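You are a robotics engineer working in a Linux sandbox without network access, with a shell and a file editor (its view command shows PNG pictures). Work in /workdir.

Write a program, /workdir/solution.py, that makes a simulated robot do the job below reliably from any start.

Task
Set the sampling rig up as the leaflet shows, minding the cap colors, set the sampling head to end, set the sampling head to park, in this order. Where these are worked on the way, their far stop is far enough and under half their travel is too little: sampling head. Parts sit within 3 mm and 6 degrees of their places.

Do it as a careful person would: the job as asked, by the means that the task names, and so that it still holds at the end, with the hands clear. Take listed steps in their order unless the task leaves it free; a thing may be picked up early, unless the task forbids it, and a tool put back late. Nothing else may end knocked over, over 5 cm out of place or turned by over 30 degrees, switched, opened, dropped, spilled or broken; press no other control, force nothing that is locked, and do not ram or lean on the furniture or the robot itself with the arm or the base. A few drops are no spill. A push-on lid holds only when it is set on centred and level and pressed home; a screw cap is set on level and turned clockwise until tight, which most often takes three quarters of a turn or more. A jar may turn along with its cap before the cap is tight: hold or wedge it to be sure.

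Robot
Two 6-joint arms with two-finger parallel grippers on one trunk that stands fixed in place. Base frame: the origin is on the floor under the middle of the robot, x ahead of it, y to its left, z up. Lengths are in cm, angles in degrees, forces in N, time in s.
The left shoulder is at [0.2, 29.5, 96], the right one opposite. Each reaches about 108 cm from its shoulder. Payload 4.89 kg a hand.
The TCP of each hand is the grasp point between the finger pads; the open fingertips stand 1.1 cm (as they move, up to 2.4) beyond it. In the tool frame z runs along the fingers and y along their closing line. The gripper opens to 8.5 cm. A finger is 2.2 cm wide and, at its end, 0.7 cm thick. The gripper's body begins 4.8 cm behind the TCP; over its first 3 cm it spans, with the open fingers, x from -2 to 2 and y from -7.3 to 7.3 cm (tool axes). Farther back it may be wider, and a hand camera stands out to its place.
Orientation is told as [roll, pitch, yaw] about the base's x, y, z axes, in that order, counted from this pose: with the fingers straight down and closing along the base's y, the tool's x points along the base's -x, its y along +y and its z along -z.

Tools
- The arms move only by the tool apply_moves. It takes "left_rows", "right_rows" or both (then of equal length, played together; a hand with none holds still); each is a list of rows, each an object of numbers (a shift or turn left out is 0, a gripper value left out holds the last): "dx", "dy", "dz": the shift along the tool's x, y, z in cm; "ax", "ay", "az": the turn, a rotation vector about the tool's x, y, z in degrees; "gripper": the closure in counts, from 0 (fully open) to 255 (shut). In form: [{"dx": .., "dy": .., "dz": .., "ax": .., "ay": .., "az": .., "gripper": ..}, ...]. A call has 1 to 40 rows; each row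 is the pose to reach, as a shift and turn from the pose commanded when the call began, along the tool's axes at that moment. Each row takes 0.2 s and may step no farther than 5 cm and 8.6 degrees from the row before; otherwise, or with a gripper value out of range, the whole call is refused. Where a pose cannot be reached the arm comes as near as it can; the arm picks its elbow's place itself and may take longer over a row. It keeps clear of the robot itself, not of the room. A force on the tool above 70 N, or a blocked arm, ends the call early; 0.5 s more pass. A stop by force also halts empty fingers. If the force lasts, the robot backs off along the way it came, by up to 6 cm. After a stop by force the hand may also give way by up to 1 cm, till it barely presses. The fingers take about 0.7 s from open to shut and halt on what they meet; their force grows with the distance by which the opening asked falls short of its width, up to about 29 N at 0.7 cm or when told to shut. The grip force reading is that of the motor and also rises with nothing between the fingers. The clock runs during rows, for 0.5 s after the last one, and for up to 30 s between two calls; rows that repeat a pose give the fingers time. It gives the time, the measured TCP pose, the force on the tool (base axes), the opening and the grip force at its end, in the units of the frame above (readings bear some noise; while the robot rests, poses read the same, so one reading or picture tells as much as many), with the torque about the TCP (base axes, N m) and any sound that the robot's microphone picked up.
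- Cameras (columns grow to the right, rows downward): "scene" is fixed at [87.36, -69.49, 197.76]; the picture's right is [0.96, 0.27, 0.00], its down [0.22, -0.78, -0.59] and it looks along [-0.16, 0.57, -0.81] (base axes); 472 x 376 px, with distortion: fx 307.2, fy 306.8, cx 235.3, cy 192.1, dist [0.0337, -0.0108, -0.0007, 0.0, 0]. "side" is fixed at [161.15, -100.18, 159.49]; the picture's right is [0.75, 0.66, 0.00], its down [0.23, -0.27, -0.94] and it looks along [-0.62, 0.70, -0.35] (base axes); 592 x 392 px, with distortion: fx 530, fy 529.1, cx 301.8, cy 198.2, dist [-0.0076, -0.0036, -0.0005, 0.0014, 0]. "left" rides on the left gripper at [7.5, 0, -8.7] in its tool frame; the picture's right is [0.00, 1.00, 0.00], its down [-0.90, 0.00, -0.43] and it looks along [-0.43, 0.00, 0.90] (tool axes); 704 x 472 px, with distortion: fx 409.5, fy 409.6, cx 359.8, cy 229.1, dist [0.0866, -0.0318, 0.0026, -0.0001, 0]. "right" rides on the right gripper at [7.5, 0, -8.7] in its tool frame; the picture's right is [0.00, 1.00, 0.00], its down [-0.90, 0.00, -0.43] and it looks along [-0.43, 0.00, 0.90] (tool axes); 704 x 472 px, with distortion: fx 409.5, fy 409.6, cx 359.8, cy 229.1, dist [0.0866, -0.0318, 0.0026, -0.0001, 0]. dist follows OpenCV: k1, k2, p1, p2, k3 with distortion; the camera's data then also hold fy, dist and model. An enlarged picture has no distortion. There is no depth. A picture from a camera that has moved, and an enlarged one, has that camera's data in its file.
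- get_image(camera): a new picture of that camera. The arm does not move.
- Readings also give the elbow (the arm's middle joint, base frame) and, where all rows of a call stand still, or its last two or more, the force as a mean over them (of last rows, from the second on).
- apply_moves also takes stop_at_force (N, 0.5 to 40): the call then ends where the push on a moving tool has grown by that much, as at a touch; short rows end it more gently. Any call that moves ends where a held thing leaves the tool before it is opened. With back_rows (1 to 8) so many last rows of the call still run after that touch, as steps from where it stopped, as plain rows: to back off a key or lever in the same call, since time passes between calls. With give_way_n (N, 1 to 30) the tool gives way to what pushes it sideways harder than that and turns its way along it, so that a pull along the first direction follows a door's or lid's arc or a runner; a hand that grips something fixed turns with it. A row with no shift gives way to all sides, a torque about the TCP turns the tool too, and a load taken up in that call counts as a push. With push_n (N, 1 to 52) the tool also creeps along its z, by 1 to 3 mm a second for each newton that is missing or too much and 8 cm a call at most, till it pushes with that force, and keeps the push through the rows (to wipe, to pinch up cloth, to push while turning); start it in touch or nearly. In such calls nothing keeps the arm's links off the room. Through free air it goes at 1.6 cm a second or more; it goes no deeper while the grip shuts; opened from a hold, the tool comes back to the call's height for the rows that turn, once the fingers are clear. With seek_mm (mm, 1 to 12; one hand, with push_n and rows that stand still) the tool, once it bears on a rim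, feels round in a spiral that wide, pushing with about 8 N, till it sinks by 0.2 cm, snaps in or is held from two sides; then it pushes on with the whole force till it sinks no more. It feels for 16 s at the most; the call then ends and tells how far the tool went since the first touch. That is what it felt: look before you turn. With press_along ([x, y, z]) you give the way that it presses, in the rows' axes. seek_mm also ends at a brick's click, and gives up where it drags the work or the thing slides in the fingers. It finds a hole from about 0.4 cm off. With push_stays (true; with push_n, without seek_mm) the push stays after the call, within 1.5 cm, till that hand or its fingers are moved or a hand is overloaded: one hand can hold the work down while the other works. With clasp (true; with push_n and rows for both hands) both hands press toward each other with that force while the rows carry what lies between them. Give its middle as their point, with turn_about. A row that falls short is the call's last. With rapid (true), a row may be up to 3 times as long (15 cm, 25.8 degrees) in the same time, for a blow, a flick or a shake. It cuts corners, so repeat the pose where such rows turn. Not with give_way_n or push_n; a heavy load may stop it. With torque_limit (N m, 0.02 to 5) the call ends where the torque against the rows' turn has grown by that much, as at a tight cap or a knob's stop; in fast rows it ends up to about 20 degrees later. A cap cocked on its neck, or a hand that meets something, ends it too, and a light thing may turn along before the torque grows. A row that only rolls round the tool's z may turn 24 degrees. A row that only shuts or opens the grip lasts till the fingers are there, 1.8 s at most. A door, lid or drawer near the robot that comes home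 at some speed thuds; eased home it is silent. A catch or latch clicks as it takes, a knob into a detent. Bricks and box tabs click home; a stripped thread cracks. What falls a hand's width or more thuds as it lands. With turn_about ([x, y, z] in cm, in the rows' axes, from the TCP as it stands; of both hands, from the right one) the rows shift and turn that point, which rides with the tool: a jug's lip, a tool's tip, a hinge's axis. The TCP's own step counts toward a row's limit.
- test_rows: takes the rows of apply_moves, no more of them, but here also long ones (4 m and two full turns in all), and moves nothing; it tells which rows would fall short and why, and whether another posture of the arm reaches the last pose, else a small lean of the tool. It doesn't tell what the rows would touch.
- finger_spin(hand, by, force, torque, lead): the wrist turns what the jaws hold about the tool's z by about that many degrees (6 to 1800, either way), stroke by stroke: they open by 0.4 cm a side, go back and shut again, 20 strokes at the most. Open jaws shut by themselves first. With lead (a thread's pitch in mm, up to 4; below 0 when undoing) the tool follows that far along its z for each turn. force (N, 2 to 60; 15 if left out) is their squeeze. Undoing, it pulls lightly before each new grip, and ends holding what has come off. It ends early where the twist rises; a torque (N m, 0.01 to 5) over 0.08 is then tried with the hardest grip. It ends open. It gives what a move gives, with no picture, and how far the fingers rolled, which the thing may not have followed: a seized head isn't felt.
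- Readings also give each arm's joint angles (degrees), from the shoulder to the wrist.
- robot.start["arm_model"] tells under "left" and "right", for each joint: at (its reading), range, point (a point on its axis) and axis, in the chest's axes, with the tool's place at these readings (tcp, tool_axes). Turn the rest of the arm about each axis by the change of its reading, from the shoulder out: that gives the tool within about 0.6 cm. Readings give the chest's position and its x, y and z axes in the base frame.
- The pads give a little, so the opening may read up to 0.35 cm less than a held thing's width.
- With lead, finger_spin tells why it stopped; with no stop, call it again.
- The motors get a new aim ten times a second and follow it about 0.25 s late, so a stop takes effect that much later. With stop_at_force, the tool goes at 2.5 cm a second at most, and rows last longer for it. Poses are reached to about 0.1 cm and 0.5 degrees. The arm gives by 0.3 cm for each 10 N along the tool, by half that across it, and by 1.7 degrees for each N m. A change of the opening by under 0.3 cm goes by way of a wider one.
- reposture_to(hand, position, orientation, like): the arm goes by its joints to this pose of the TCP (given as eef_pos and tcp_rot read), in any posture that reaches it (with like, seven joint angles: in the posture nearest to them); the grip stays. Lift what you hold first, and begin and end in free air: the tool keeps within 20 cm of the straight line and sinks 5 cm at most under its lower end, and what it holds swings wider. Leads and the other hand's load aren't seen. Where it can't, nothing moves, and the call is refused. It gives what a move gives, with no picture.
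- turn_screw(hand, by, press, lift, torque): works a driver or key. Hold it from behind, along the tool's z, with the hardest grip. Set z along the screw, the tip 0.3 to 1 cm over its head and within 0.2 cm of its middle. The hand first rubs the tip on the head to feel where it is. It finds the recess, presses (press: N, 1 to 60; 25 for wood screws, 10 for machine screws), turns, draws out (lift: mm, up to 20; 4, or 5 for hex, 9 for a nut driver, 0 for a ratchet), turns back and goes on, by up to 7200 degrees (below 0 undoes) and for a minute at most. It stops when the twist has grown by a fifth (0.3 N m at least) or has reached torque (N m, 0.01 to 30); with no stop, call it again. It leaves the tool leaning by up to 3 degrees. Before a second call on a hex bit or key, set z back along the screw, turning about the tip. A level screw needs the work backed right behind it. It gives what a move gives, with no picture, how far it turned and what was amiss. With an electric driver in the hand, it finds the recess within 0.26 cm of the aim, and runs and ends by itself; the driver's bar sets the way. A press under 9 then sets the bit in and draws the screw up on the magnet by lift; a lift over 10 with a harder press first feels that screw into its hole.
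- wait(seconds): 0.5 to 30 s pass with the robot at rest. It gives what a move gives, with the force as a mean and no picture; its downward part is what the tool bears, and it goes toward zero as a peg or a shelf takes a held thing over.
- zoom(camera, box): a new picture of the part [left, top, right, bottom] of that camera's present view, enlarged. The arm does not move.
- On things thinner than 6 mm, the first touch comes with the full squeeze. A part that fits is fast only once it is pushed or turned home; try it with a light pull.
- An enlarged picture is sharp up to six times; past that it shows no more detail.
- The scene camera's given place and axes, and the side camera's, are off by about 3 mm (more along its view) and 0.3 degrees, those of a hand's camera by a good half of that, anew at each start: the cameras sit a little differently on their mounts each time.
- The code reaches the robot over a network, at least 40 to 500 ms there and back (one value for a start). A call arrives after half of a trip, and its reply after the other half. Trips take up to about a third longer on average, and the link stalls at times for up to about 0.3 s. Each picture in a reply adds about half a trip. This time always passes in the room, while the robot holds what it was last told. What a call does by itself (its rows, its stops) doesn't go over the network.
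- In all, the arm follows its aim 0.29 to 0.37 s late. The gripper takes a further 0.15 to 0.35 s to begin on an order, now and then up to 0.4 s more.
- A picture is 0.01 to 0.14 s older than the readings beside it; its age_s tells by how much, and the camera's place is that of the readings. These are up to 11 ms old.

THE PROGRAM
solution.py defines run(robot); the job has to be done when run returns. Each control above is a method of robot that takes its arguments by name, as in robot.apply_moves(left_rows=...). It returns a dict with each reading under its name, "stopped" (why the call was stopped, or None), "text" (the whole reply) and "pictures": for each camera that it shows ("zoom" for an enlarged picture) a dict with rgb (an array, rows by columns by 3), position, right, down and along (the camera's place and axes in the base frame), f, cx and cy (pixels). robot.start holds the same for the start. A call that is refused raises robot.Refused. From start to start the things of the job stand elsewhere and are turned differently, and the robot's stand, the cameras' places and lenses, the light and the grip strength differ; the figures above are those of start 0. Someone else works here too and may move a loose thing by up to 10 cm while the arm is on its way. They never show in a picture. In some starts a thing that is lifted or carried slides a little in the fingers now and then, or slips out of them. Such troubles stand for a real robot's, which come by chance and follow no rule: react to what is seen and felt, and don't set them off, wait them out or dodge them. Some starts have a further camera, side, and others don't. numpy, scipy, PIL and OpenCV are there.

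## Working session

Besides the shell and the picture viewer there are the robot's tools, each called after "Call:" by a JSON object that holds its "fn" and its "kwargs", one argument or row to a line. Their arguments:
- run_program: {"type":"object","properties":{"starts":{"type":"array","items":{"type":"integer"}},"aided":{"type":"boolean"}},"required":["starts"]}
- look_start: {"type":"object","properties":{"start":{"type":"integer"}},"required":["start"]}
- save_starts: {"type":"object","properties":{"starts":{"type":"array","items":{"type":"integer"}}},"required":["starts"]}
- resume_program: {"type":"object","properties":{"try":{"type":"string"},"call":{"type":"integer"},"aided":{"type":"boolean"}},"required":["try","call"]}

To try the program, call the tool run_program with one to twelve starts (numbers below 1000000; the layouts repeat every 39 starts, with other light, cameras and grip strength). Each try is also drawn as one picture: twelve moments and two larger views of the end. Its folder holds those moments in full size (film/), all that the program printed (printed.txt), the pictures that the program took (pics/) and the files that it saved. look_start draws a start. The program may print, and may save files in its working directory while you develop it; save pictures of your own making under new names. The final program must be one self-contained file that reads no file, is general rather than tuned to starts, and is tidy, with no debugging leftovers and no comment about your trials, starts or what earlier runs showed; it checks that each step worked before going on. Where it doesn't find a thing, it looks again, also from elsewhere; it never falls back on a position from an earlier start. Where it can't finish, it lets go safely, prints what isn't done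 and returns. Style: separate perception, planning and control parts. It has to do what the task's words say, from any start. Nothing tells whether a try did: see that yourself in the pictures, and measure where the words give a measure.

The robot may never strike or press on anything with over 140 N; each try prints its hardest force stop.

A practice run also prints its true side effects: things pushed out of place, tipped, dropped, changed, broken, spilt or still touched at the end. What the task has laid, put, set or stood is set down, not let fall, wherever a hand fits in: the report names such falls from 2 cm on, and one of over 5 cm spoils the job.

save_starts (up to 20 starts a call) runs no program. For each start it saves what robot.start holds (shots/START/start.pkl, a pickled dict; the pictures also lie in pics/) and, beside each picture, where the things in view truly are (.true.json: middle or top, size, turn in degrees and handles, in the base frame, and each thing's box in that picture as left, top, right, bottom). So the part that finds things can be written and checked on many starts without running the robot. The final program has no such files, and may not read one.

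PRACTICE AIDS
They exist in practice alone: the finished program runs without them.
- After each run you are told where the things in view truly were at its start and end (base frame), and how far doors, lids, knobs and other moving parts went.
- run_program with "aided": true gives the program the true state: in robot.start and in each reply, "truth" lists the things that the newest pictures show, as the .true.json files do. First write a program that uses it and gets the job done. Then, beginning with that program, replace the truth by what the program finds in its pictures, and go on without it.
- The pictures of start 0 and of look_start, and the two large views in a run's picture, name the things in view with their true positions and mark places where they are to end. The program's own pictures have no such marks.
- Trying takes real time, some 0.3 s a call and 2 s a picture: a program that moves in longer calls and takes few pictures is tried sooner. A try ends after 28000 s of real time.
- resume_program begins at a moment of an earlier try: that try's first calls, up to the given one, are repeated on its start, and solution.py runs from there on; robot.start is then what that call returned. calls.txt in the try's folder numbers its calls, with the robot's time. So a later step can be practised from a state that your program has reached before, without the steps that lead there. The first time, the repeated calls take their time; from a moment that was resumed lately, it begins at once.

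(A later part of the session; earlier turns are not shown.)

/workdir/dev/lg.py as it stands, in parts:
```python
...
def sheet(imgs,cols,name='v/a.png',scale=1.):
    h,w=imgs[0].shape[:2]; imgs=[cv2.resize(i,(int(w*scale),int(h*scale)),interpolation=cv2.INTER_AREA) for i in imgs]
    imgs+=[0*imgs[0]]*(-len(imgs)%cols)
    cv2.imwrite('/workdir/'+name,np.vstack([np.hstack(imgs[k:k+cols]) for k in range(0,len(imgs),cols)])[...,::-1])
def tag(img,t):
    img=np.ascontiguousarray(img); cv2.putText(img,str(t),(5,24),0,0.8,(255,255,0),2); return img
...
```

View /workdir/v/a.png

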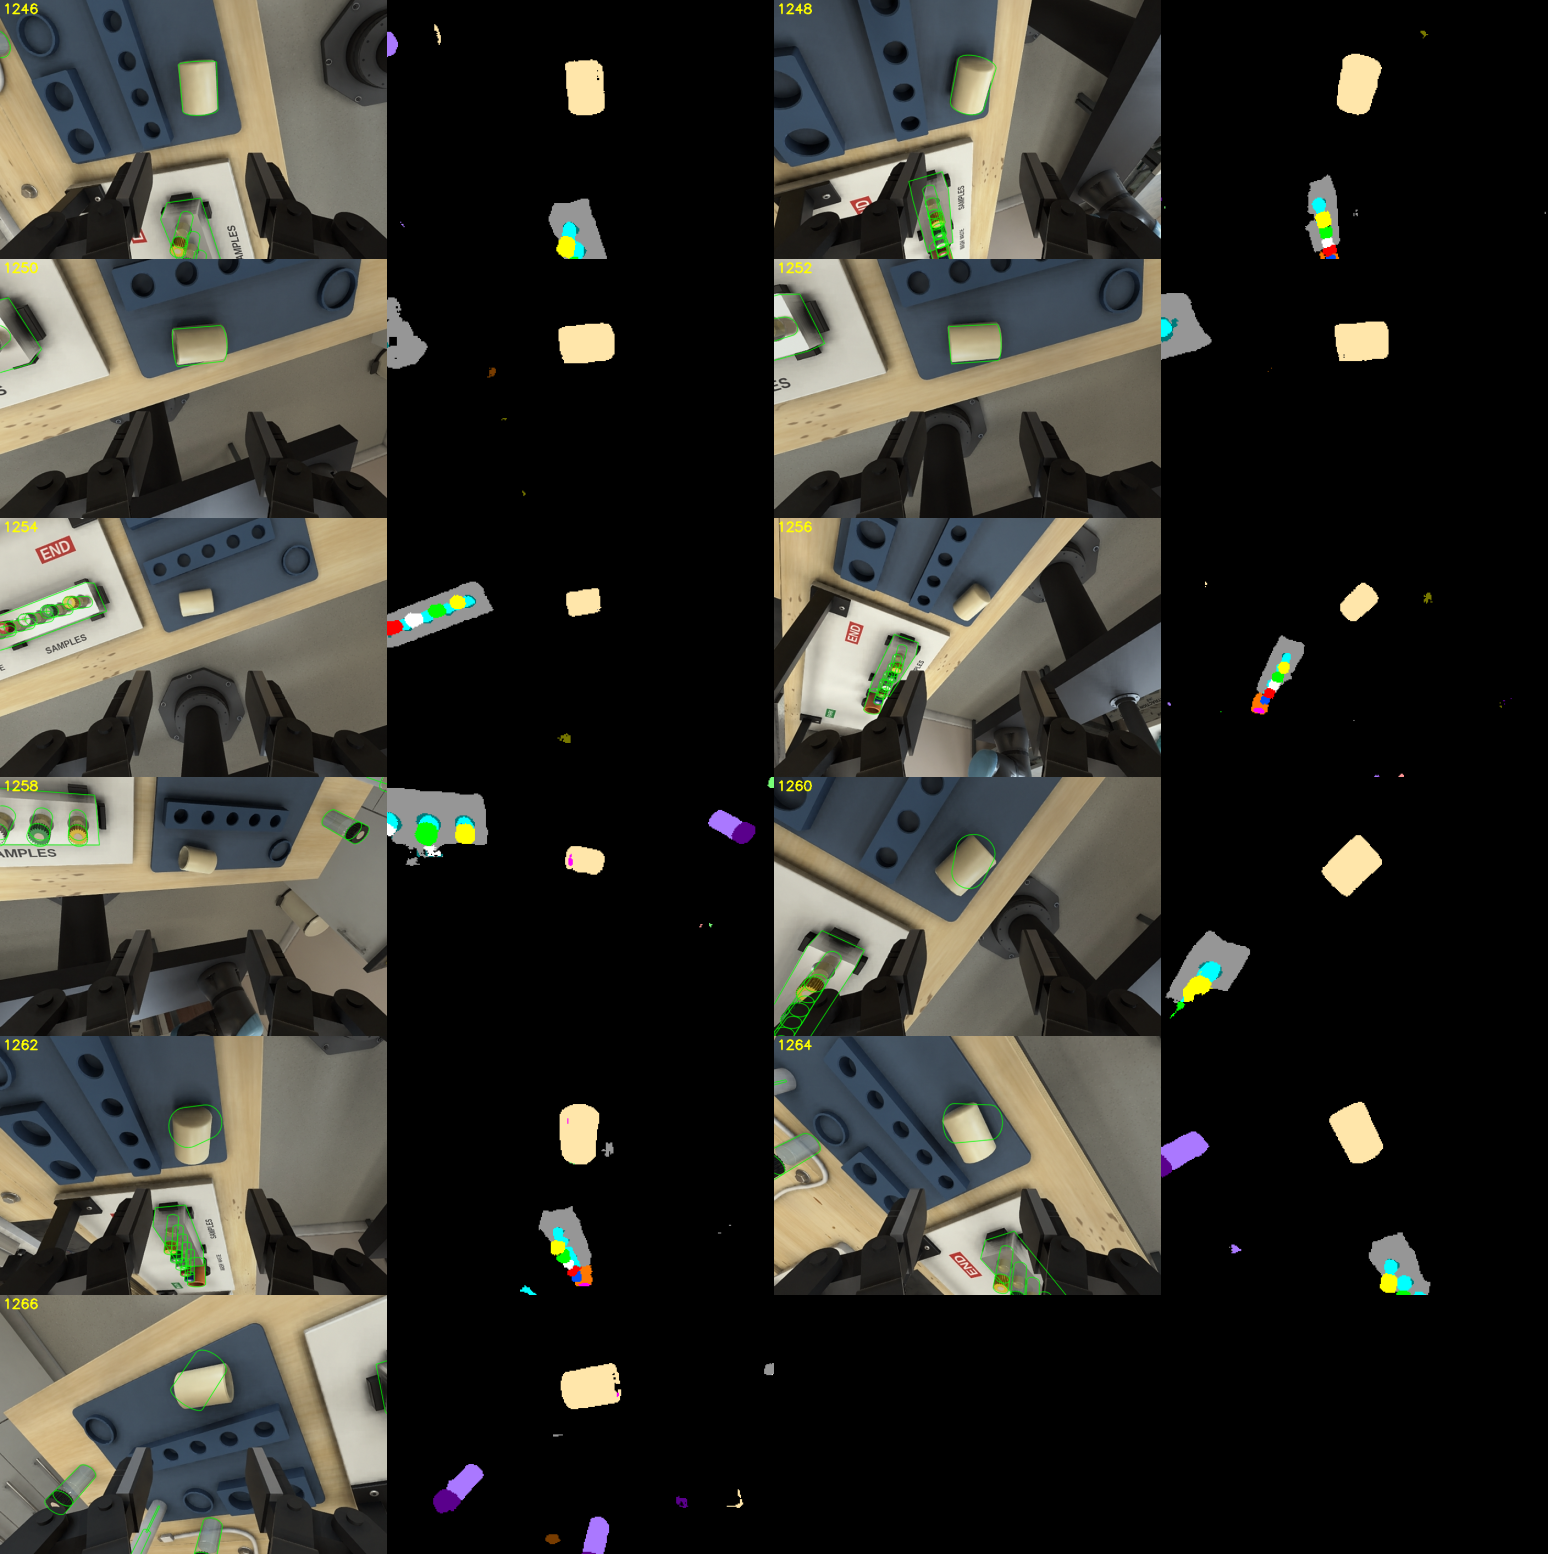

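```bash
cd /workdir; cp solution.py data/solution_n9.py; rm -rf data/src_n9; cp -r src data/src_n9; sync; grep -nE "truth|open\(|pickle|imwrite|spy|awkward" solution.py | cut -c1-100 | grep -v '^[0-9]*:[^ ]\{60,\}' | head
```

```text
1646:    def is_open(self):
1685:        return docks if any(dock.is_open() for dock in docks.values()) else None
```

Call:
{"fn": "run_program", "kwargs": {
  "starts": [1583,1584,1585,1586,1587,1588,1589,1590,1591,1592,1593,1594]
}}

```text
start 1583: the program ran to its end; ended at 857 s after 358 calls; force stops 0; side effects: none; picture: runs/032_start1583/film.png
truly, at the start (base frame, cm): sampling rig stage middle [69.5, 22.5, 99.4], turned -90.0 degrees; five-well block middle [60.7, -11.7, 92.6], turned -90.0 degrees; green-capped screening vial middle [56.0, 11.1, 93.0], turned -112.0 degrees; white-capped screening vial middle [79.3, -5.7, 93.0], turned 179.0 degrees; yellow-capped screening vial middle [55.5, -18.5, 93.0], turned -123.0 degrees; red-capped screening vial middle [71.2, -30.6, 93.0], turned -16.0 degrees; blue-capped screening vial middle [62.4, -30.8, 93.0], turned 137.0 degrees; black-capped rinse vial middle [80.1, -32.0, 93.8], turned -63.0 degrees; black-capped rinse vial middle [80.3, -10.9, 93.8], turned 111.0 degrees; cream wash cup middle [60.9, -23.4, 93.4], turned -90.0 degrees; orange waste cup middle [78.9, -24.0, 93.1], turned 3.0 degrees; sampling syringe middle [74.1, -23.3, 97.8], turned -90.0 degrees; sampling head middle [70.2, 38.7, 106.9], slid to 0.0 (shut 0.0, open 32.4)
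truly, at the end (base frame, cm): sampling rig stage middle [69.5, 22.5, 99.4], turned -90.0 degrees; five-well block middle [65.5, 10.7, 93.4], turned -90.0 degrees; green-capped screening vial middle [65.5, 7.8, 95.0], turned -53.0 degrees; white-capped screening vial middle [65.5, 10.7, 95.0], turned 178.0 degrees; yellow-capped screening vial middle [65.5, 4.8, 95.0], turned -63.0 degrees; red-capped screening vial middle [65.5, 13.6, 95.0], turned 34.0 degrees; blue-capped screening vial middle [65.5, 16.5, 95.0], turned -163.0 degrees; black-capped rinse vial middle [70.7, 35.8, 108.8], turned -22.0 degrees; black-capped rinse vial middle [70.8, 41.5, 108.8], turned 151.0 degrees; cream wash cup middle [65.5, 27.5, 94.2], turned -90.0 degrees; orange waste cup middle [65.4, 22.7, 94.2], turned -102.0 degrees; sampling syringe middle [65.5, 38.7, 104.7], turned -80.0 degrees; sampling head middle [70.2, 38.6, 106.9], slid to 0.04 (shut 0.0, open 32.4)
truly, parts that move: sampling head slides from 0 (shut) to 324 (open) mm: 0 at the start, 0 to 323.7 on the way, 0.4 at the end; stir knob turns from 0 (shut) to 270 (open) degrees: 0 at the start, 0 to 0 on the way, 0 at the end; hotplate power switch turns from -12 (shut) to 12 (open) degrees: 12 at the start, 12 to 12 on the way, 12 at the end
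Trying again: things are not as they were measured.
Done: the rig is set up, and its head has been at END and is back at PARK.

start 1584: the program ran to its end; ended at 871 s after 349 calls; force stops 0; side effects: none; picture: runs/032_start1584/film.png
truly, at the start (base frame, cm): sampling rig stage middle [74.5, 2.5, 99.4], turned -90.0 degrees; five-well block middle [65.7, -31.7, 92.6], turned -90.0 degrees; green-capped screening vial middle [84.3, -24.7, 93.0], turned -69.0 degrees; white-capped screening vial middle [71.2, -53.1, 93.0], turned -122.0 degrees; yellow-capped screening vial middle [85.0, -31.3, 93.0], turned -84.0 degrees; red-capped screening vial middle [60.2, -34.7, 93.0], turned -167.0 degrees; blue-capped screening vial middle [60.8, -22.1, 93.0], turned 138.0 degrees; black-capped rinse vial middle [74.1, -34.6, 94.4], turned -10.0 degrees; black-capped rinse vial middle [73.2, -49.7, 92.1], turned -174.0 degrees; cream wash cup middle [83.7, -49.1, 93.1], turned -162.0 degrees; orange waste cup middle [85.0, -39.7, 92.8], turned -19.0 degrees; sampling syringe middle [79.1, -43.3, 97.8], turned -90.0 degrees; sampling head middle [75.2, 18.7, 106.9], slid to 0.0 (shut 0.0, open 32.4)
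truly, at the end (base frame, cm): sampling rig stage middle [74.5, 2.5, 99.4], turned -90.0 degrees; five-well block middle [70.5, -9.3, 93.4], turned -90.0 degrees; green-capped screening vial middle [70.5, -12.2, 95.0], turned 142.0 degrees; white-capped screening vial middle [70.5, -9.3, 95.0], turned -72.0 degrees; yellow-capped screening vial middle [70.6, -15.1, 95.0], turned -23.0 degrees; red-capped screening vial middle [70.5, -6.4, 95.0], turned -107.0 degrees; blue-capped screening vial middle [70.5, -3.5, 95.0], turned 139.0 degrees; black-capped rinse vial middle [75.7, 15.9, 108.8], turned 130.0 degrees; black-capped rinse vial middle [75.7, 21.5, 108.8], turned -43.0 degrees; cream wash cup middle [70.4, 7.5, 94.2], turned 1.0 degrees; orange waste cup middle [70.5, 2.7, 94.2], turned -59.0 degrees; sampling syringe middle [70.5, 18.7, 104.7], turned -20.0 degrees; sampling head middle [75.2, 18.7, 106.9], slid to -0.0 (shut 0.0, open 32.4)
truly, parts that move: sampling head slides from 0 (shut) to 324 (open) mm: 0 at the start, 0 to 324 on the way, -0 at the end; stir knob turns from 0 (shut) to 270 (open) degrees: 0 at the start, 0 to 0 on the way, 0 at the end; hotplate power switch turns from -12 (shut) to 12 (open) degrees: 12 at the start, 12 to 12 on the way, 12 at the end
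Done: the rig is set up, and its head has been at END and is back at PARK.

start 1585: the program ran to its end; ended at 917 s after 370 calls; force stops 0; side effects: none; picture: runs/032_start1585/film.png
truly, at the start (base frame, cm): sampling rig stage middle [69.5, 2.5, 99.4], turned -90.0 degrees; five-well block middle [79.7, -44.9, 92.5], turned 90.0 degrees; green-capped screening vial middle [58.2, -50.2, 93.0], turned -104.0 degrees; white-capped screening vial middle [80.2, -33.4, 91.4], turned 90.0 degrees; yellow-capped screening vial middle [74.0, -34.4, 93.6], turned 170.0 degrees; red-capped screening vial middle [70.9, -41.7, 93.6], turned -90.0 degrees; blue-capped screening vial middle [64.7, -45.4, 93.6], turned 71.0 degrees; black-capped rinse vial middle [74.1, -26.1, 94.4], turned -90.0 degrees; black-capped rinse vial middle [72.3, -48.9, 93.8], turned -38.0 degrees; cream wash cup middle [66.7, -51.4, 92.8], turned 67.0 degrees; orange waste cup middle [60.0, -34.6, 93.4], turned 133.0 degrees; sampling syringe middle [74.1, -43.3, 97.8], turned -90.0 degrees; sampling head middle [70.2, 18.7, 106.9], slid to 0.0 (shut 0.0, open 32.4)
truly, at the end (base frame, cm): sampling rig stage middle [69.5, 2.5, 99.4], turned -90.0 degrees; five-well block middle [65.4, -9.3, 93.4], turned 90.0 degrees; green-capped screening vial middle [65.5, -12.2, 95.0], turned -44.0 degrees; white-capped screening vial middle [65.5, -9.3, 95.0], turned 71.0 degrees; yellow-capped screening vial middle [65.4, -15.2, 95.0], turned -130.0 degrees; red-capped screening vial middle [65.4, -6.5, 95.0], turned -147.0 degrees; blue-capped screening vial middle [65.5, -3.5, 95.0], turned 71.0 degrees; black-capped rinse vial middle [70.7, 21.5, 108.8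], turned -100.0 degrees; black-capped rinse vial middle [70.7, 15.9, 108.8], turned -47.0 degrees; cream wash cup middle [65.5, 7.4, 94.2], turned 107.0 degrees; orange waste cup middle [65.4, 2.7, 94.2], turned -176.0 degrees; sampling syringe middle [65.5, 18.7, 104.7], turned 30.0 degrees; sampling head middle [70.2, 18.7, 106.9], slid to -0.0 (shut 0.0, open 32.4)
truly, parts that move: sampling head slides from 0 (shut) to 324 (open) mm: 0 at the start, 0 to 324 on the way, -0 at the end; stir knob turns from 0 (shut) to 270 (open) degrees: 0 at the start, 0 to 0 on the way, 0 at the end; hotplate power switch turns from -12 (shut) to 12 (open) degrees: 12 at the start, 12 to 12 on the way, 12 at the end
Done: the rig is set up, and its head has been at END and is back at PARK.

start 1586: the program ran to its end; ended at 1028 s after 381 calls; force stops 0; side effects: none; picture: runs/032_start1586/film.png
truly, at the start (base frame, cm): sampling rig stage middle [69.5, 17.5, 99.4], turned -90.0 degrees; five-well block middle [60.7, -16.7, 92.6], turned -90.0 degrees; green-capped screening vial middle [80.4, -16.8, 93.0], turned 157.0 degrees; white-capped screening vial middle [71.4, -38.2, 93.0], turned 108.0 degrees; yellow-capped screening vial middle [65.6, -6.1, 92.6], turned -13.0 degrees; red-capped screening vial middle [74.5, -6.3, 92.9], turned 137.0 degrees; blue-capped screening vial middle [80.0, -26.0, 91.4], turned -90.0 degrees; black-capped rinse vial middle [77.7, -37.2, 93.8], turned -21.0 degrees; black-capped rinse vial middle [77.0, -33.1, 92.1], turned 111.0 degrees; cream wash cup middle [67.2, -28.8, 93.4], turned -157.0 degrees; orange waste cup middle [74.1, -22.0, 93.4], turned -90.0 degrees; sampling syringe middle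 [74.1, -28.3, 97.8], turned -90.0 degrees; sampling head middle [70.2, 33.7, 106.9], slid to -0.0 (shut 0.0, open 32.4)
truly, at the end (base frame, cm): sampling rig stage middle [69.5, 17.5, 99.4], turned -90.0 degrees; five-well block middle [65.6, 5.7, 93.4], turned -90.0 degrees; green-capped screening vial middle [65.5, 2.8, 95.0], turned -143.0 degrees; white-capped screening vial middle [65.6, 5.8, 95.0], turned 166.0 degrees; yellow-capped screening vial middle [65.6, 0.0, 95.0], turned 162.0 degrees; red-capped screening vial middle [65.5, 8.6, 95.0], turned 98.0 degrees; blue-capped screening vial middle [65.6, 11.5, 95.0], turned 22.0 degrees; black-capped rinse vial middle [70.7, 30.9, 108.8], turned 21.0 degrees; black-capped rinse vial middle [70.7, 36.5, 108.8], turned -67.0 degrees; cream wash cup middle [65.4, 22.5, 94.2], turned 144.0 degrees; orange waste cup middle [65.5, 17.6, 94.2], turned 131.0 degrees; sampling syringe middle [65.5, 33.7, 104.7], turned -41.0 degrees; sampling head middle [70.2, 33.7, 106.9], slid to -0.0 (shut 0.0, open 32.4)
truly, parts that move: sampling head slides from 0 (shut) to 324 (open) mm: -0 at the start, -0 to 324 on the way, -0 at the end; stir knob turns from 0 (shut) to 270 (open) degrees: 0 at the start, 0 to 0 on the way, 0 at the end; hotplate power switch turns from -12 (shut) to 12 (open) degrees: 12 at the start, 12 to 12 on the way, 12 at the end
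Done: the rig is set up, and its head has been at END and is back at PARK.

start 1587: the program ran to its end; ended at 1016 s after 368 calls; force stops 0; side effects: none; picture: runs/032_start1587/film.png
truly, at the start (base frame, cm): sampling rig stage middle [74.5, 7.5, 99.4], turned -90.0 degrees; five-well block middle [65.7, -26.7, 92.6], turned -90.0 degrees; green-capped screening vial middle [85.7, -25.3, 91.4], turned -92.0 degrees; white-capped screening vial middle [85.1, -32.9, 93.0], turned 57.0 degrees; yellow-capped screening vial middle [81.4, -47.1, 93.0], turned -159.0 degrees; red-capped screening vial middle [63.0, -46.6, 93.0], turned -50.0 degrees; blue-capped screening vial middle [60.5, -23.3, 93.0], turned 149.0 degrees; black-capped rinse vial middle [79.1, -21.1, 94.4], turned -90.0 degrees; black-capped rinse vial middle [71.0, -45.2, 93.8], turned 64.0 degrees; cream wash cup middle [79.0, -43.0, 92.8], turned 92.0 degrees; orange waste cup middle [75.8, -33.5, 93.4], turned -157.0 degrees; sampling syringe middle [79.1, -38.3, 97.8], turned -90.0 degrees; sampling head middle [75.2, 23.7, 106.9], slid to 0.0 (shut 0.0, open 32.4)
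truly, at the end (base frame, cm): sampling rig stage middle [74.5, 7.5, 99.4], turned -90.0 degrees; five-well block middle [70.5, -4.3, 93.4], turned -90.0 degrees; green-capped screening vial middle [70.4, -7.2, 95.0], turned -19.0 degrees; white-capped screening vial middle [70.5, -4.3, 95.0], turned 117.0 degrees; yellow-capped screening vial middle [70.5, -10.1, 95.0], turned -99.0 degrees; red-capped screening vial middle [70.5, -1.4, 95.0], turned 10.0 degrees; blue-capped screening vial middle [70.5, 1.5, 95.0], turned 148.0 degrees; black-capped rinse vial middle [75.7, 26.5, 108.8], turned -120.0 degrees; black-capped rinse vial middle [75.7, 20.9, 108.8], turned -15.0 degrees; cream wash cup middle [70.4, 12.4, 94.2], turned 21.0 degrees; orange waste cup middle [70.5, 7.7, 94.2], turned -97.0 degrees; sampling syringe middle [70.5, 23.7, 104.7], turned 52.0 degrees; sampling head middle [75.2, 23.7, 106.9], slid to 0.0 (shut 0.0, open 32.4)
truly, parts that move: sampling head slides from 0 (shut) to 324 (open) mm: 0 at the start, 0 to 324 on the way, 0 at the end; stir knob turns from 0 (shut) to 270 (open) degrees: 0 at the start, 0 to 0 on the way, 0 at the end; heat knob turns from 0 (shut) to 270 (open) degrees: 0 at the start, 0 to 0 on the way, 0 at the end; hotplate power switch turns from -12 (shut) to 12 (open) degrees: 12 at the start, 12 to 12 on the way, 12 at the end
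Done: the rig is set up, and its head has been at END and is back at PARK.

start 1588: the program ran to its end; ended at 953 s after 369 calls; force stops 0; side effects: none; picture: runs/032_start1588/film.png
truly, at the start (base frame, cm): sampling rig stage middle [69.5, 7.5, 99.4], turned -90.0 degrees; five-well block middle [60.7, -26.7, 92.6], turned -90.0 degrees; green-capped screening vial middle [73.0, -16.1, 92.6], turned -4.0 degrees; white-capped screening vial middle [56.8, -43.9, 93.0], turned -86.0 degrees; yellow-capped screening vial middle [55.3, -30.2, 93.0], turned 95.0 degrees; red-capped screening vial middle [78.3, -31.0, 93.0], turned 24.0 degrees; blue-capped screening vial middle [56.5, -17.1, 93.0], turned -21.0 degrees; black-capped rinse vial middle [63.9, -44.8, 93.8], turned 107.0 degrees; black-capped rinse vial middle [78.1, -48.6, 93.8], turned 113.0 degrees; cream wash cup middle [71.5, -46.3, 92.8], turned -100.0 degrees; orange waste cup middle [80.4, -26.2, 92.8], turned 106.0 degrees; sampling syringe middle [74.1, -38.3, 97.8], turned -90.0 degrees; sampling head middle [70.2, 23.7, 106.9], slid to 0.0 (shut 0.0, open 32.4)
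truly, at the end (base frame, cm): sampling rig stage middle [69.5, 7.5, 99.4], turned -90.0 degrees; five-well block middle [65.5, -4.3, 93.4], turned 90.0 degrees; green-capped screening vial middle [65.5, -7.2, 95.0], turned -145.0 degrees; white-capped screening vial middle [65.5, -4.3, 95.0], turned -25.0 degrees; yellow-capped screening vial middle [65.5, -10.1, 95.0], turned 155.0 degrees; red-capped screening vial middle [65.5, -1.4, 95.0], turned 84.0 degrees; blue-capped screening vial middle [65.5, 1.5, 95.0], turned -21.0 degrees; black-capped rinse vial middle [70.7, 26.5, 108.8], turned -129.0 degrees; black-capped rinse vial middle [70.7, 20.9, 108.8], turned -147.0 degrees; cream wash cup middle [65.6, 12.5, 94.2], turned -68.0 degrees; orange waste cup middle [65.5, 7.6, 94.2], turned 175.0 degrees; sampling syringe middle [65.5, 23.7, 104.7], turned -20.0 degrees; sampling head middle [70.2, 23.7, 106.9], slid to 0.0 (shut 0.0, open 32.4)
truly, parts that move: sampling head slides from 0 (shut) to 324 (open) mm: 0 at the start, 0 to 323.6 on the way, 0 at the end; stir knob turns from 0 (shut) to 270 (open) degrees: 0 at the start, 0 to 0 on the way, 0 at the end; hotplate power switch turns from -12 (shut) to 12 (open) degrees: 12 at the start, 12 to 12 on the way, 12 at the end
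Trying again: things are not as they were measured.
Done: the rig is set up, and its head has been at END and is back at PARK.

start 1589: the program ran to its end; ended at 877 s after 351 calls; force stops 0; side effects: none; picture: runs/032_start1589/film.png
truly, at the start (base frame, cm): sampling rig stage middle [74.5, 2.5, 99.4], turned -90.0 degrees; five-well block middle [65.7, -31.7, 92.6], turned -90.0 degrees; green-capped screening vial middle [84.4, -35.1, 93.0], turned -155.0 degrees; white-capped screening vial middle [61.5, -37.7, 93.0], turned -89.0 degrees; yellow-capped screening vial middle [84.8, -50.9, 93.0], turned -136.0 degrees; red-capped screening vial middle [72.1, -44.1, 93.6], turned -133.0 degrees; blue-capped screening vial middle [70.1, -50.3, 93.0], turned 83.0 degrees; black-capped rinse vial middle [65.7, -52.6, 93.8], turned -179.0 degrees; black-capped rinse vial middle [60.8, -43.8, 93.8], turned 17.0 degrees; cream wash cup middle [74.5, -52.7, 92.8], turned 105.0 degrees; orange waste cup middle [60.2, -0.4, 92.8], turned -100.0 degrees; sampling syringe middle [79.1, -43.3, 97.8], turned -90.0 degrees; sampling head middle [75.2, 18.7, 106.9], slid to 0.0 (shut 0.0, open 32.4)
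truly, at the end (base frame, cm): sampling rig stage middle [74.5, 2.5, 99.4], turned -90.0 degrees; five-well block middle [70.5, -9.3, 93.4], turned -90.0 degrees; green-capped screening vial middle [70.5, -12.2, 95.0], turned -95.0 degrees; white-capped screening vial middle [70.5, -9.3, 95.0], turned -28.0 degrees; yellow-capped screening vial middle [70.5, -15.1, 95.0], turned -76.0 degrees; red-capped screening vial middle [70.5, -6.4, 95.0], turned -73.0 degrees; blue-capped screening vial middle [70.5, -3.5, 95.0], turned 83.0 degrees; black-capped rinse vial middle [75.7, 21.4, 108.8], turned -30.0 degrees; black-capped rinse vial middle [75.7, 15.9, 108.8], turned 168.0 degrees; cream wash cup middle [70.6, 7.5, 94.2], turned 146.0 degrees; orange waste cup middle [70.5, 2.7, 94.2], turned -54.0 degrees; sampling syringe middle [70.5, 18.6, 104.7], turned 0.0 degrees; sampling head middle [75.2, 18.7, 106.9], slid to 0.03 (shut 0.0, open 32.4)
truly, parts that move: sampling head slides from 0 (shut) to 324 (open) mm: 0 at the start, 0 to 324 on the way, 0.3 at the end; stir knob turns from 0 (shut) to 270 (open) degrees: 0 at the start, 0 to 0 on the way, 0 at the end
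Done: the rig is set up, and its head has been at END and is back at PARK.

start 1590: the program ran to its end; ended at 1049 s after 372 calls; force stops 0; side effects: none; picture: runs/032_start1590/film.png
truly, at the start (base frame, cm): sampling rig stage middle [64.5, 2.5, 99.4], turned -90.0 degrees; five-well block middle [75.3, -31.1, 92.3], turned -96.0 degrees; green-capped screening vial middle [51.7, -18.2, 93.0], turned 102.0 degrees; white-capped screening vial middle [51.6, -42.7, 93.0], turned -16.0 degrees; yellow-capped screening vial middle [53.1, -29.9, 93.6], turned -171.0 degrees; red-capped screening vial middle [51.7, -11.1, 93.0], turned 12.0 degrees; blue-capped screening vial middle [62.7, -51.5, 93.0], turned -178.0 degrees; black-capped rinse vial middle [51.8, -50.1, 93.8], turned 47.0 degrees; black-capped rinse vial middle [66.8, -51.1, 93.8], turned 79.0 degrees; cream wash cup middle [57.2, -34.3, 93.4], turned 94.0 degrees; orange waste cup middle [65.1, -31.5, 93.4], turned -23.0 degrees; sampling syringe middle [69.1, -43.3, 97.8], turned -90.0 degrees; sampling head middle [65.2, 18.7, 106.9], slid to 0.0 (shut 0.0, open 32.4)
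truly, at the end (base frame, cm): sampling rig stage middle [64.5, 2.5, 99.4], turned -90.0 degrees; five-well block middle [60.5, -9.4, 93.4], turned 90.0 degrees; green-capped screening vial middle [60.5, -12.2, 95.0], turned 162.0 degrees; white-capped screening vial middle [60.5, -9.4, 95.0], turned 44.0 degrees; yellow-capped screening vial middle [60.6, -15.1, 95.0], turned -111.0 degrees; red-capped screening vial middle [60.5, -6.5, 95.0], turned 72.0 degrees; blue-capped screening vial middle [60.5, -3.5, 95.0], turned -177.0 degrees; black-capped rinse vial middle [65.7, 15.9, 108.8], turned 167.0 degrees; black-capped rinse vial middle [65.7, 21.5, 108.8], turned 69.0 degrees; cream wash cup middle [60.5, 7.4, 94.2], turned 134.0 degrees; orange waste cup middle [60.5, 2.7, 94.2], turned 27.0 degrees; sampling syringe middle [60.5, 18.7, 104.7], turned 10.0 degrees; sampling head middle [65.2, 18.7, 106.9], slid to -0.0 (shut 0.0, open 32.4)
truly, parts that move: sampling head slides from 0 (shut) to 324 (open) mm: 0 at the start, 0 to 324 on the way, -0 at the end; stir knob turns from 0 (shut) to 270 (open) degrees: 0 at the start, 0 to 0 on the way, 0 at the end; hotplate power switch turns from -12 (shut) to 12 (open) degrees: 12 at the start, 12 to 12 on the way, 12 at the end
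Done: the rig is set up, and its head has been at END and is back at PARK.

start 1591: the program ran to its end; ended at 1390 s after 545 calls; force stops 0; side effects: none; picture: runs/032_start1591/film.png
truly, at the start (base frame, cm): sampling rig stage middle [79.5, 17.5, 99.4], turned -90.0 degrees; five-well block middle [67.0, -14.7, 92.5], turned -85.0 degrees; green-capped screening vial middle [80.4, -14.2, 93.6], turned -71.0 degrees; white-capped screening vial middle [79.6, -30.3, 93.6], turned 34.0 degrees; yellow-capped screening vial middle [78.6, -35.6, 93.0], turned -174.0 degrees; red-capped screening vial middle [65.9, 6.4, 93.0], turned -10.0 degrees; blue-capped screening vial middle [73.2, -18.2, 93.6], turned 174.0 degrees; black-capped rinse vial middle [74.1, -35.4, 93.8], turned 0.0 degrees; black-capped rinse vial middle [89.4, -13.3, 93.8], turned 81.0 degrees; cream wash cup middle [68.8, -35.0, 92.8], turned 15.0 degrees; orange waste cup middle [85.8, -36.1, 92.8], turned 118.0 degrees; sampling syringe middle [84.1, -28.3, 97.8], turned -90.0 degrees; sampling head middle [80.2, 33.7, 106.9], slid to 0.0 (shut 0.0, open 32.4)
truly, at the end (base frame, cm): sampling rig stage middle [79.5, 17.5, 99.4], turned -90.0 degrees; five-well block middle [75.5, 5.6, 93.4], turned -90.0 degrees; green-capped screening vial middle [75.5, 2.7, 95.0], turned -11.0 degrees; white-capped screening vial middle [75.5, 5.6, 95.0], turned 95.0 degrees; yellow-capped screening vial middle [75.5, -0.2, 95.0], turned -111.0 degrees; red-capped screening vial middle [75.5, 8.6, 95.0], turned 50.0 degrees; blue-capped screening vial middle [75.5, 11.5, 95.0], turned -7.0 degrees; black-capped rinse vial middle [80.7, 30.9, 108.8], turned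 74.0 degrees; black-capped rinse vial middle [80.7, 36.5, 108.8], turned 72.0 degrees; cream wash cup middle [75.5, 22.5, 94.2], turned -35.0 degrees; orange waste cup middle [75.5, 17.7, 94.2], turned -142.0 degrees; sampling syringe middle [75.5, 33.7, 104.7], turned -70.0 degrees; sampling head middle [80.2, 33.7, 106.9], slid to -0.0 (shut 0.0, open 32.4)
truly, parts that move: sampling head slides from 0 (shut) to 324 (open) mm: 0 at the start, 0 to 324 on the way, -0 at the end; stir knob turns from 0 (shut) to 270 (open) degrees: 0 at the start, 0 to 0 on the way, 0 at the end; heat knob turns from 0 (shut) to 270 (open) degrees: 0 at the start, 0 to 0 on the way, 0 at the end; hotplate power switch turns from -12 (shut) to 12 (open) degrees: 12 at the start, 12 to 12 on the way, 12 at the end
Done: the rig is set up, and its head has been at END and is back at PARK.

start 1592: the program ran to its end; ended at 849 s after 344 calls; force stops 0; side effects: none; picture: runs/032_start1592/film.png
truly, at the start (base frame, cm): sampling rig stage middle [59.5, 17.5, 99.4], turned -90.0 degrees; five-well block middle [50.7, -16.7, 92.6], turned -90.0 degrees; green-capped screening vial middle [56.0, -10.7, 93.6], turned -90.0 degrees; white-capped screening vial middle [70.4, -15.8, 93.0], turned -121.0 degrees; yellow-capped screening vial middle [70.6, -25.4, 93.0], turned -60.0 degrees; red-capped screening vial middle [60.2, -15.7, 93.6], turned -95.0 degrees; blue-capped screening vial middle [47.9, -38.3, 93.0], turned 102.0 degrees; black-capped rinse vial middle [52.2, -35.7, 93.8], turned 122.0 degrees; black-capped rinse vial middle [60.9, -36.0, 93.8], turned 92.0 degrees; cream wash cup middle [50.9, -28.4, 93.4], turned -90.0 degrees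; orange waste cup middle [64.1, -22.0, 93.4], turned -90.0 degrees; sampling syringe middle [64.1, -28.3, 97.8], turned -90.0 degrees; sampling head middle [60.2, 33.7, 106.9], slid to 0.0 (shut 0.0, open 32.4)
truly, at the end (base frame, cm): sampling rig stage middle [59.5, 17.5, 99.4], turned -90.0 degrees; five-well block middle [55.5, 5.7, 93.4], turned -90.0 degrees; green-capped screening vial middle [55.6, 2.8, 95.0], turned -20.0 degrees; white-capped screening vial middle [55.5, 5.7, 95.0], turned -60.0 degrees; yellow-capped screening vial middle [55.6, -0.2, 95.0], turned -50.0 degrees; red-capped screening vial middle [55.5, 8.5, 95.0], turned -35.0 degrees; blue-capped screening vial middle [55.6, 11.5, 95.0], turned 102.0 degrees; black-capped rinse vial middle [60.7, 36.5, 108.8], turned -128.0 degrees; black-capped rinse vial middle [60.7, 30.8, 108.8], turned 53.0 degrees; cream wash cup middle [55.5, 22.6, 94.2], turned -80.0 degrees; orange waste cup middle [55.5, 17.6, 94.2], turned -81.0 degrees; sampling syringe middle [55.5, 33.7, 104.7], turned -41.0 degrees; sampling head middle [60.2, 33.7, 106.9], slid to -0.0 (shut 0.0, open 32.4)
truly, parts that move: sampling head slides from 0 (shut) to 324 (open) mm: 0 at the start, 0 to 324 on the way, -0 at the end; stir knob turns from 0 (shut) to 270 (open) degrees: 0 at the start, 0 to 0 on the way, 0 at the end; heat knob turns from 0 (shut) to 270 (open) degrees: 0 at the start, 0 to 0 on the way, 0 at the end; hotplate power switch turns from -12 (shut) to 12 (open) degrees: 12 at the start, 12 to 12 on the way, 12 at the end
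Done: the rig is set up, and its head has been at END and is back at PARK.

start 1593: the program ran to its end; ended at 998 s after 386 calls; force stops 0; side effects: none; picture: runs/032_start1593/film.png
truly, at the start (base frame, cm): sampling rig stage middle [69.5, 22.5, 99.4], turned -90.0 degrees; five-well block middle [60.7, -11.7, 92.6], turned -90.0 degrees; green-capped screening vial middle [69.6, -7.0, 93.6], turned -180.0 degrees; white-capped screening vial middle [61.7, -32.9, 93.0], turned -128.0 degrees; yellow-capped screening vial middle [57.9, -30.6, 93.0], turned 47.0 degrees; red-capped screening vial middle [55.0, -22.6, 93.0], turned 29.0 degrees; blue-capped screening vial middle [80.3, -10.4, 93.0], turned -8.0 degrees; black-capped rinse vial middle [80.3, -20.5, 93.8], turned -81.0 degrees; black-capped rinse vial middle [81.9, -3.4, 92.1], turned 90.0 degrees; cream wash cup middle [60.9, -23.4, 93.4], turned -90.0 degrees; orange waste cup middle [68.6, -31.1, 92.8], turned -69.0 degrees; sampling syringe middle [74.1, -23.3, 97.8], turned -90.0 degrees; sampling head middle [70.2, 38.7, 106.9], slid to 0.0 (shut 0.0, open 32.4)
truly, at the end (base frame, cm): sampling rig stage middle [69.5, 22.5, 99.4], turned -90.0 degrees; five-well block middle [65.5, 10.7, 93.4], turned -90.0 degrees; green-capped screening vial middle [65.5, 7.8, 95.0], turned -120.0 degrees; white-capped screening vial middle [65.5, 10.7, 95.0], turned -67.0 degrees; yellow-capped screening vial middle [65.5, 4.9, 95.0], turned 107.0 degrees; red-capped screening vial middle [65.5, 13.6, 95.0], turned 89.0 degrees; blue-capped screening vial middle [65.5, 16.5, 95.0], turned -108.0 degrees; black-capped rinse vial middle [70.8, 35.9, 108.8],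 turned -131.0 degrees; black-capped rinse vial middle [70.7, 41.5, 108.8], turned 60.0 degrees; cream wash cup middle [65.5, 27.4, 94.2], turned 31.0 degrees; orange waste cup middle [65.6, 22.7, 94.2], turned -120.0 degrees; sampling syringe middle [65.5, 38.7, 104.7], turned -81.0 degrees; sampling head middle [70.2, 38.7, 106.9], slid to 0.0 (shut 0.0, open 32.4)
truly, parts that move: sampling head slides from 0 (shut) to 324 (open) mm: 0 at the start, 0 to 324 on the way, 0 at the end; stir knob turns from 0 (shut) to 270 (open) degrees: 0 at the start, 0 to 0 on the way, 0 at the end; hotplate power switch turns from -12 (shut) to 12 (open) degrees: 12 at the start, 12 to 12 on the way, 12 at the end
Done: the rig is set up, and its head has been at END and is back at PARK.

start 1594: the program ran to its end; ended at 920 s after 357 calls; force stops 0; side effects: none; picture: runs/032_start1594/film.png
truly, at the start (base frame, cm): sampling rig stage middle [64.5, 12.5, 99.4], turned -90.0 degrees; five-well block middle [55.7, -21.7, 92.6], turned -90.0 degrees; green-capped screening vial middle [51.3, -10.7, 93.0], turned 144.0 degrees; white-capped screening vial middle [56.4, -33.4, 93.6], turned -160.0 degrees; yellow-capped screening vial middle [74.7, -13.5, 93.0], turned 2.0 degrees; red-capped screening vial middle [63.4, -40.2, 93.0], turned 110.0 degrees; blue-capped screening vial middle [67.6, -40.9, 93.0], turned 80.0 degrees; black-capped rinse vial middle [75.8, -25.9, 92.1], turned -89.0 degrees; black-capped rinse vial middle [74.6, -30.9, 93.8], turned 173.0 degrees; cream wash cup middle [63.4, -35.1, 93.4], turned 55.0 degrees; orange waste cup middle [70.9, -37.6, 92.3], turned -86.0 degrees; sampling syringe middle [69.1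, -33.3, 97.8], turned -90.0 degrees; sampling head middle [65.2, 28.7, 106.9], slid to 0.0 (shut 0.0, open 32.4)
truly, at the end (base frame, cm): sampling rig stage middle [64.5, 12.5, 99.4], turned -90.0 degrees; five-well block middle [60.5, 0.6, 93.4], turned 90.0 degrees; green-capped screening vial middle [60.5, -2.3, 95.0], turned -156.0 degrees; white-capped screening vial middle [60.5, 0.6, 95.0], turned -100.0 degrees; yellow-capped screening vial middle [60.5, -5.2, 95.0], turned -168.0 degrees; red-capped screening vial middle [60.5, 3.5, 95.0], turned 170.0 degrees; blue-capped screening vial middle [60.4, 6.5, 95.0], turned 61.0 degrees; black-capped rinse vial middle [65.7, 31.4, 108.8], turned -106.0 degrees; black-capped rinse vial middle [65.7, 25.9, 108.8], turned 103.0 degrees; cream wash cup middle [60.5, 17.4, 94.2], turned 46.0 degrees; orange waste cup middle [60.6, 12.7, 94.2], turned 124.0 degrees; sampling syringe middle [60.5, 28.7, 104.7], turned -10.0 degrees; sampling head middle [65.2, 28.7, 106.9], slid to 0.0 (shut 0.0, open 32.4)
truly, parts that move: sampling head slides from 0 (shut) to 324 (open) mm: 0 at the start, 0 to 324 on the way, 0 at the end; stir knob turns from 0 (shut) to 270 (open) degrees: 0 at the start, 0 to 0 on the way, 0 at the end; hotplate power switch turns from -12 (shut) to 12 (open) degrees: 12 at the start, 12 to 12 on the way, 12 at the end
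Done: the rig is set up, and its head has been at END and is back at PARK.
```

```bash
cd /workdir; python3 dev/ends.py 032 | tail -n 3; cat dev/ends.py | head -30; ls runs/032_start1591 | head; wc -l runs/032_start1591/calls.txt; head -n 5 runs/032_start1591/calls.txt | cut -c1-300
```

```text
"""contact sheet of the program's own last close-ups (vials, cups, head) for each try of a run"""
from lg import *
out=[]
for d in sorted(glob.glob(f'/workdir/runs/{sys.argv[1]}_*')):
    F=sorted(glob.glob(d+'/pics/*.png'),key=lambda f:int(os.path.basename(f).split('_')[0]))
    for k in (-6,-1): out.append(tag(cv2.imread(F[k])[:330,90:620,::-1],d.split('start')[1] if k==-6 else ''))
sheet(out,6,scale=.6)
calls.txt
film
film.png
pics
printed.txt
solution.py
545 runs/032_start1591/calls.txt
1 4.5 s apply_moves
2 8.9 s apply_moves
3 13.4 s apply_moves
4 13.6 s get_image
5 17.4 s apply_moves
```

View /workdir/v/a.png

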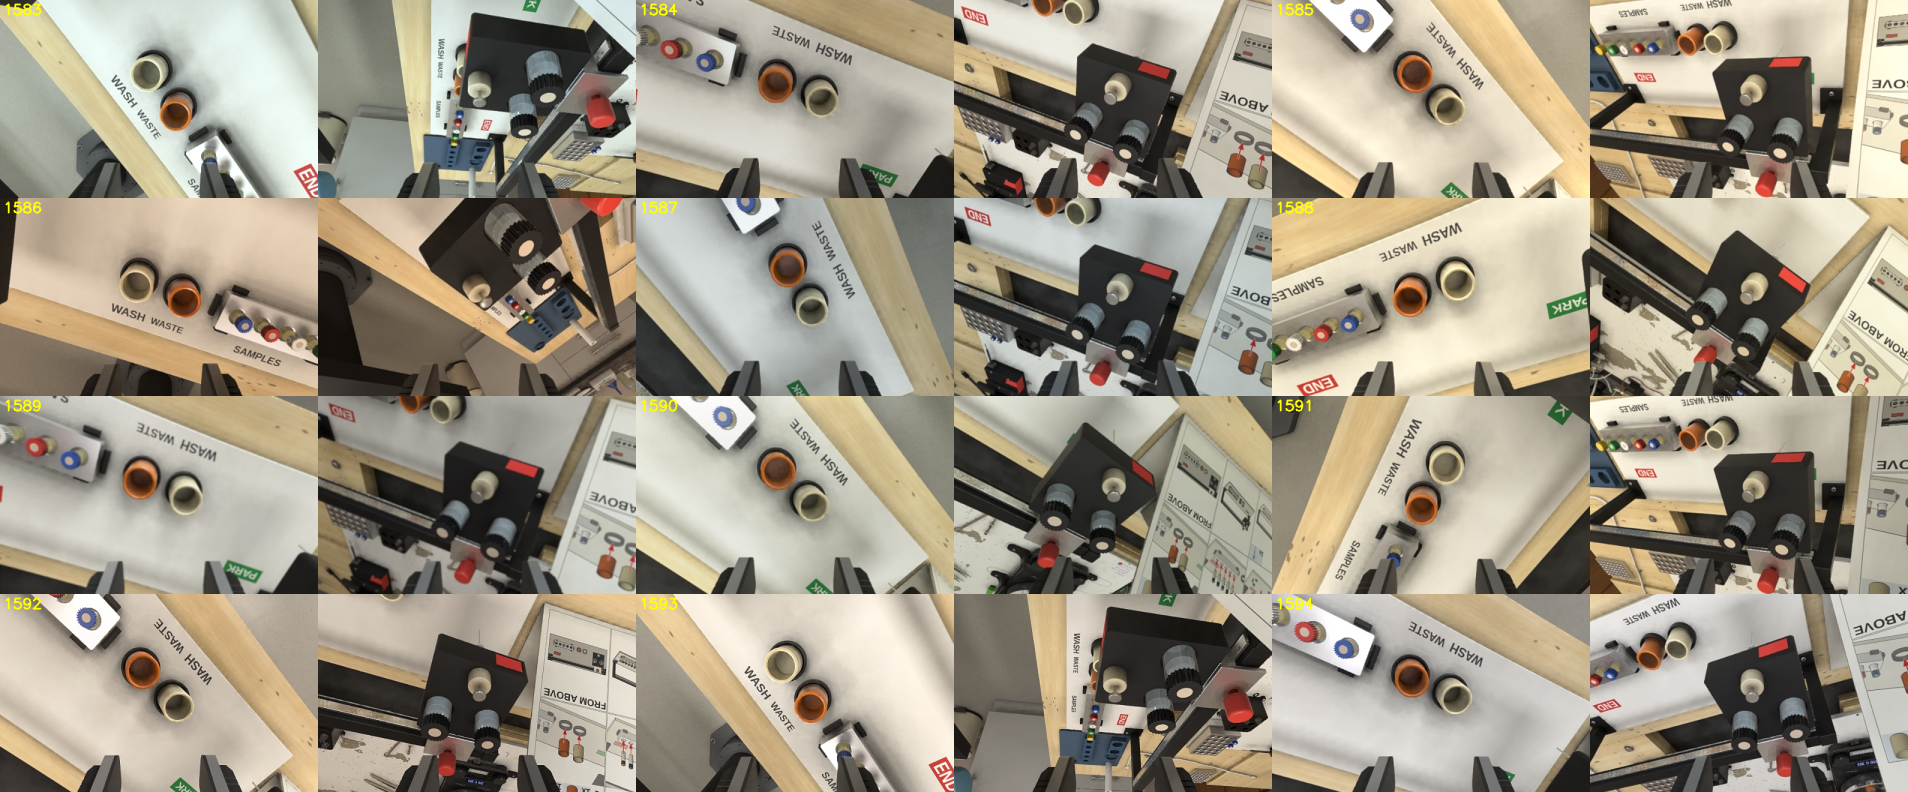

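```bash
cd /workdir; cat > dev/allpics.py <<'E'
from lg import *
d=sys.argv[1]; a,b=(int(v) for v in sys.argv[2:4])
F=sorted(glob.glob(f'/workdir/runs/{d}/pics/*.png'),key=lambda f:int(os.path.basename(f).split('_')[0]))
print(len(F))
sheet([tag(cv2.resize(cv2.imread(f)[...,::-1],(704,472)),os.path.basename(f)[:-4]) for f in F[a:b]],9,scale=.3)
E
python3 dev/allpics.py 032_start1591 28 118
```

```text
173
```

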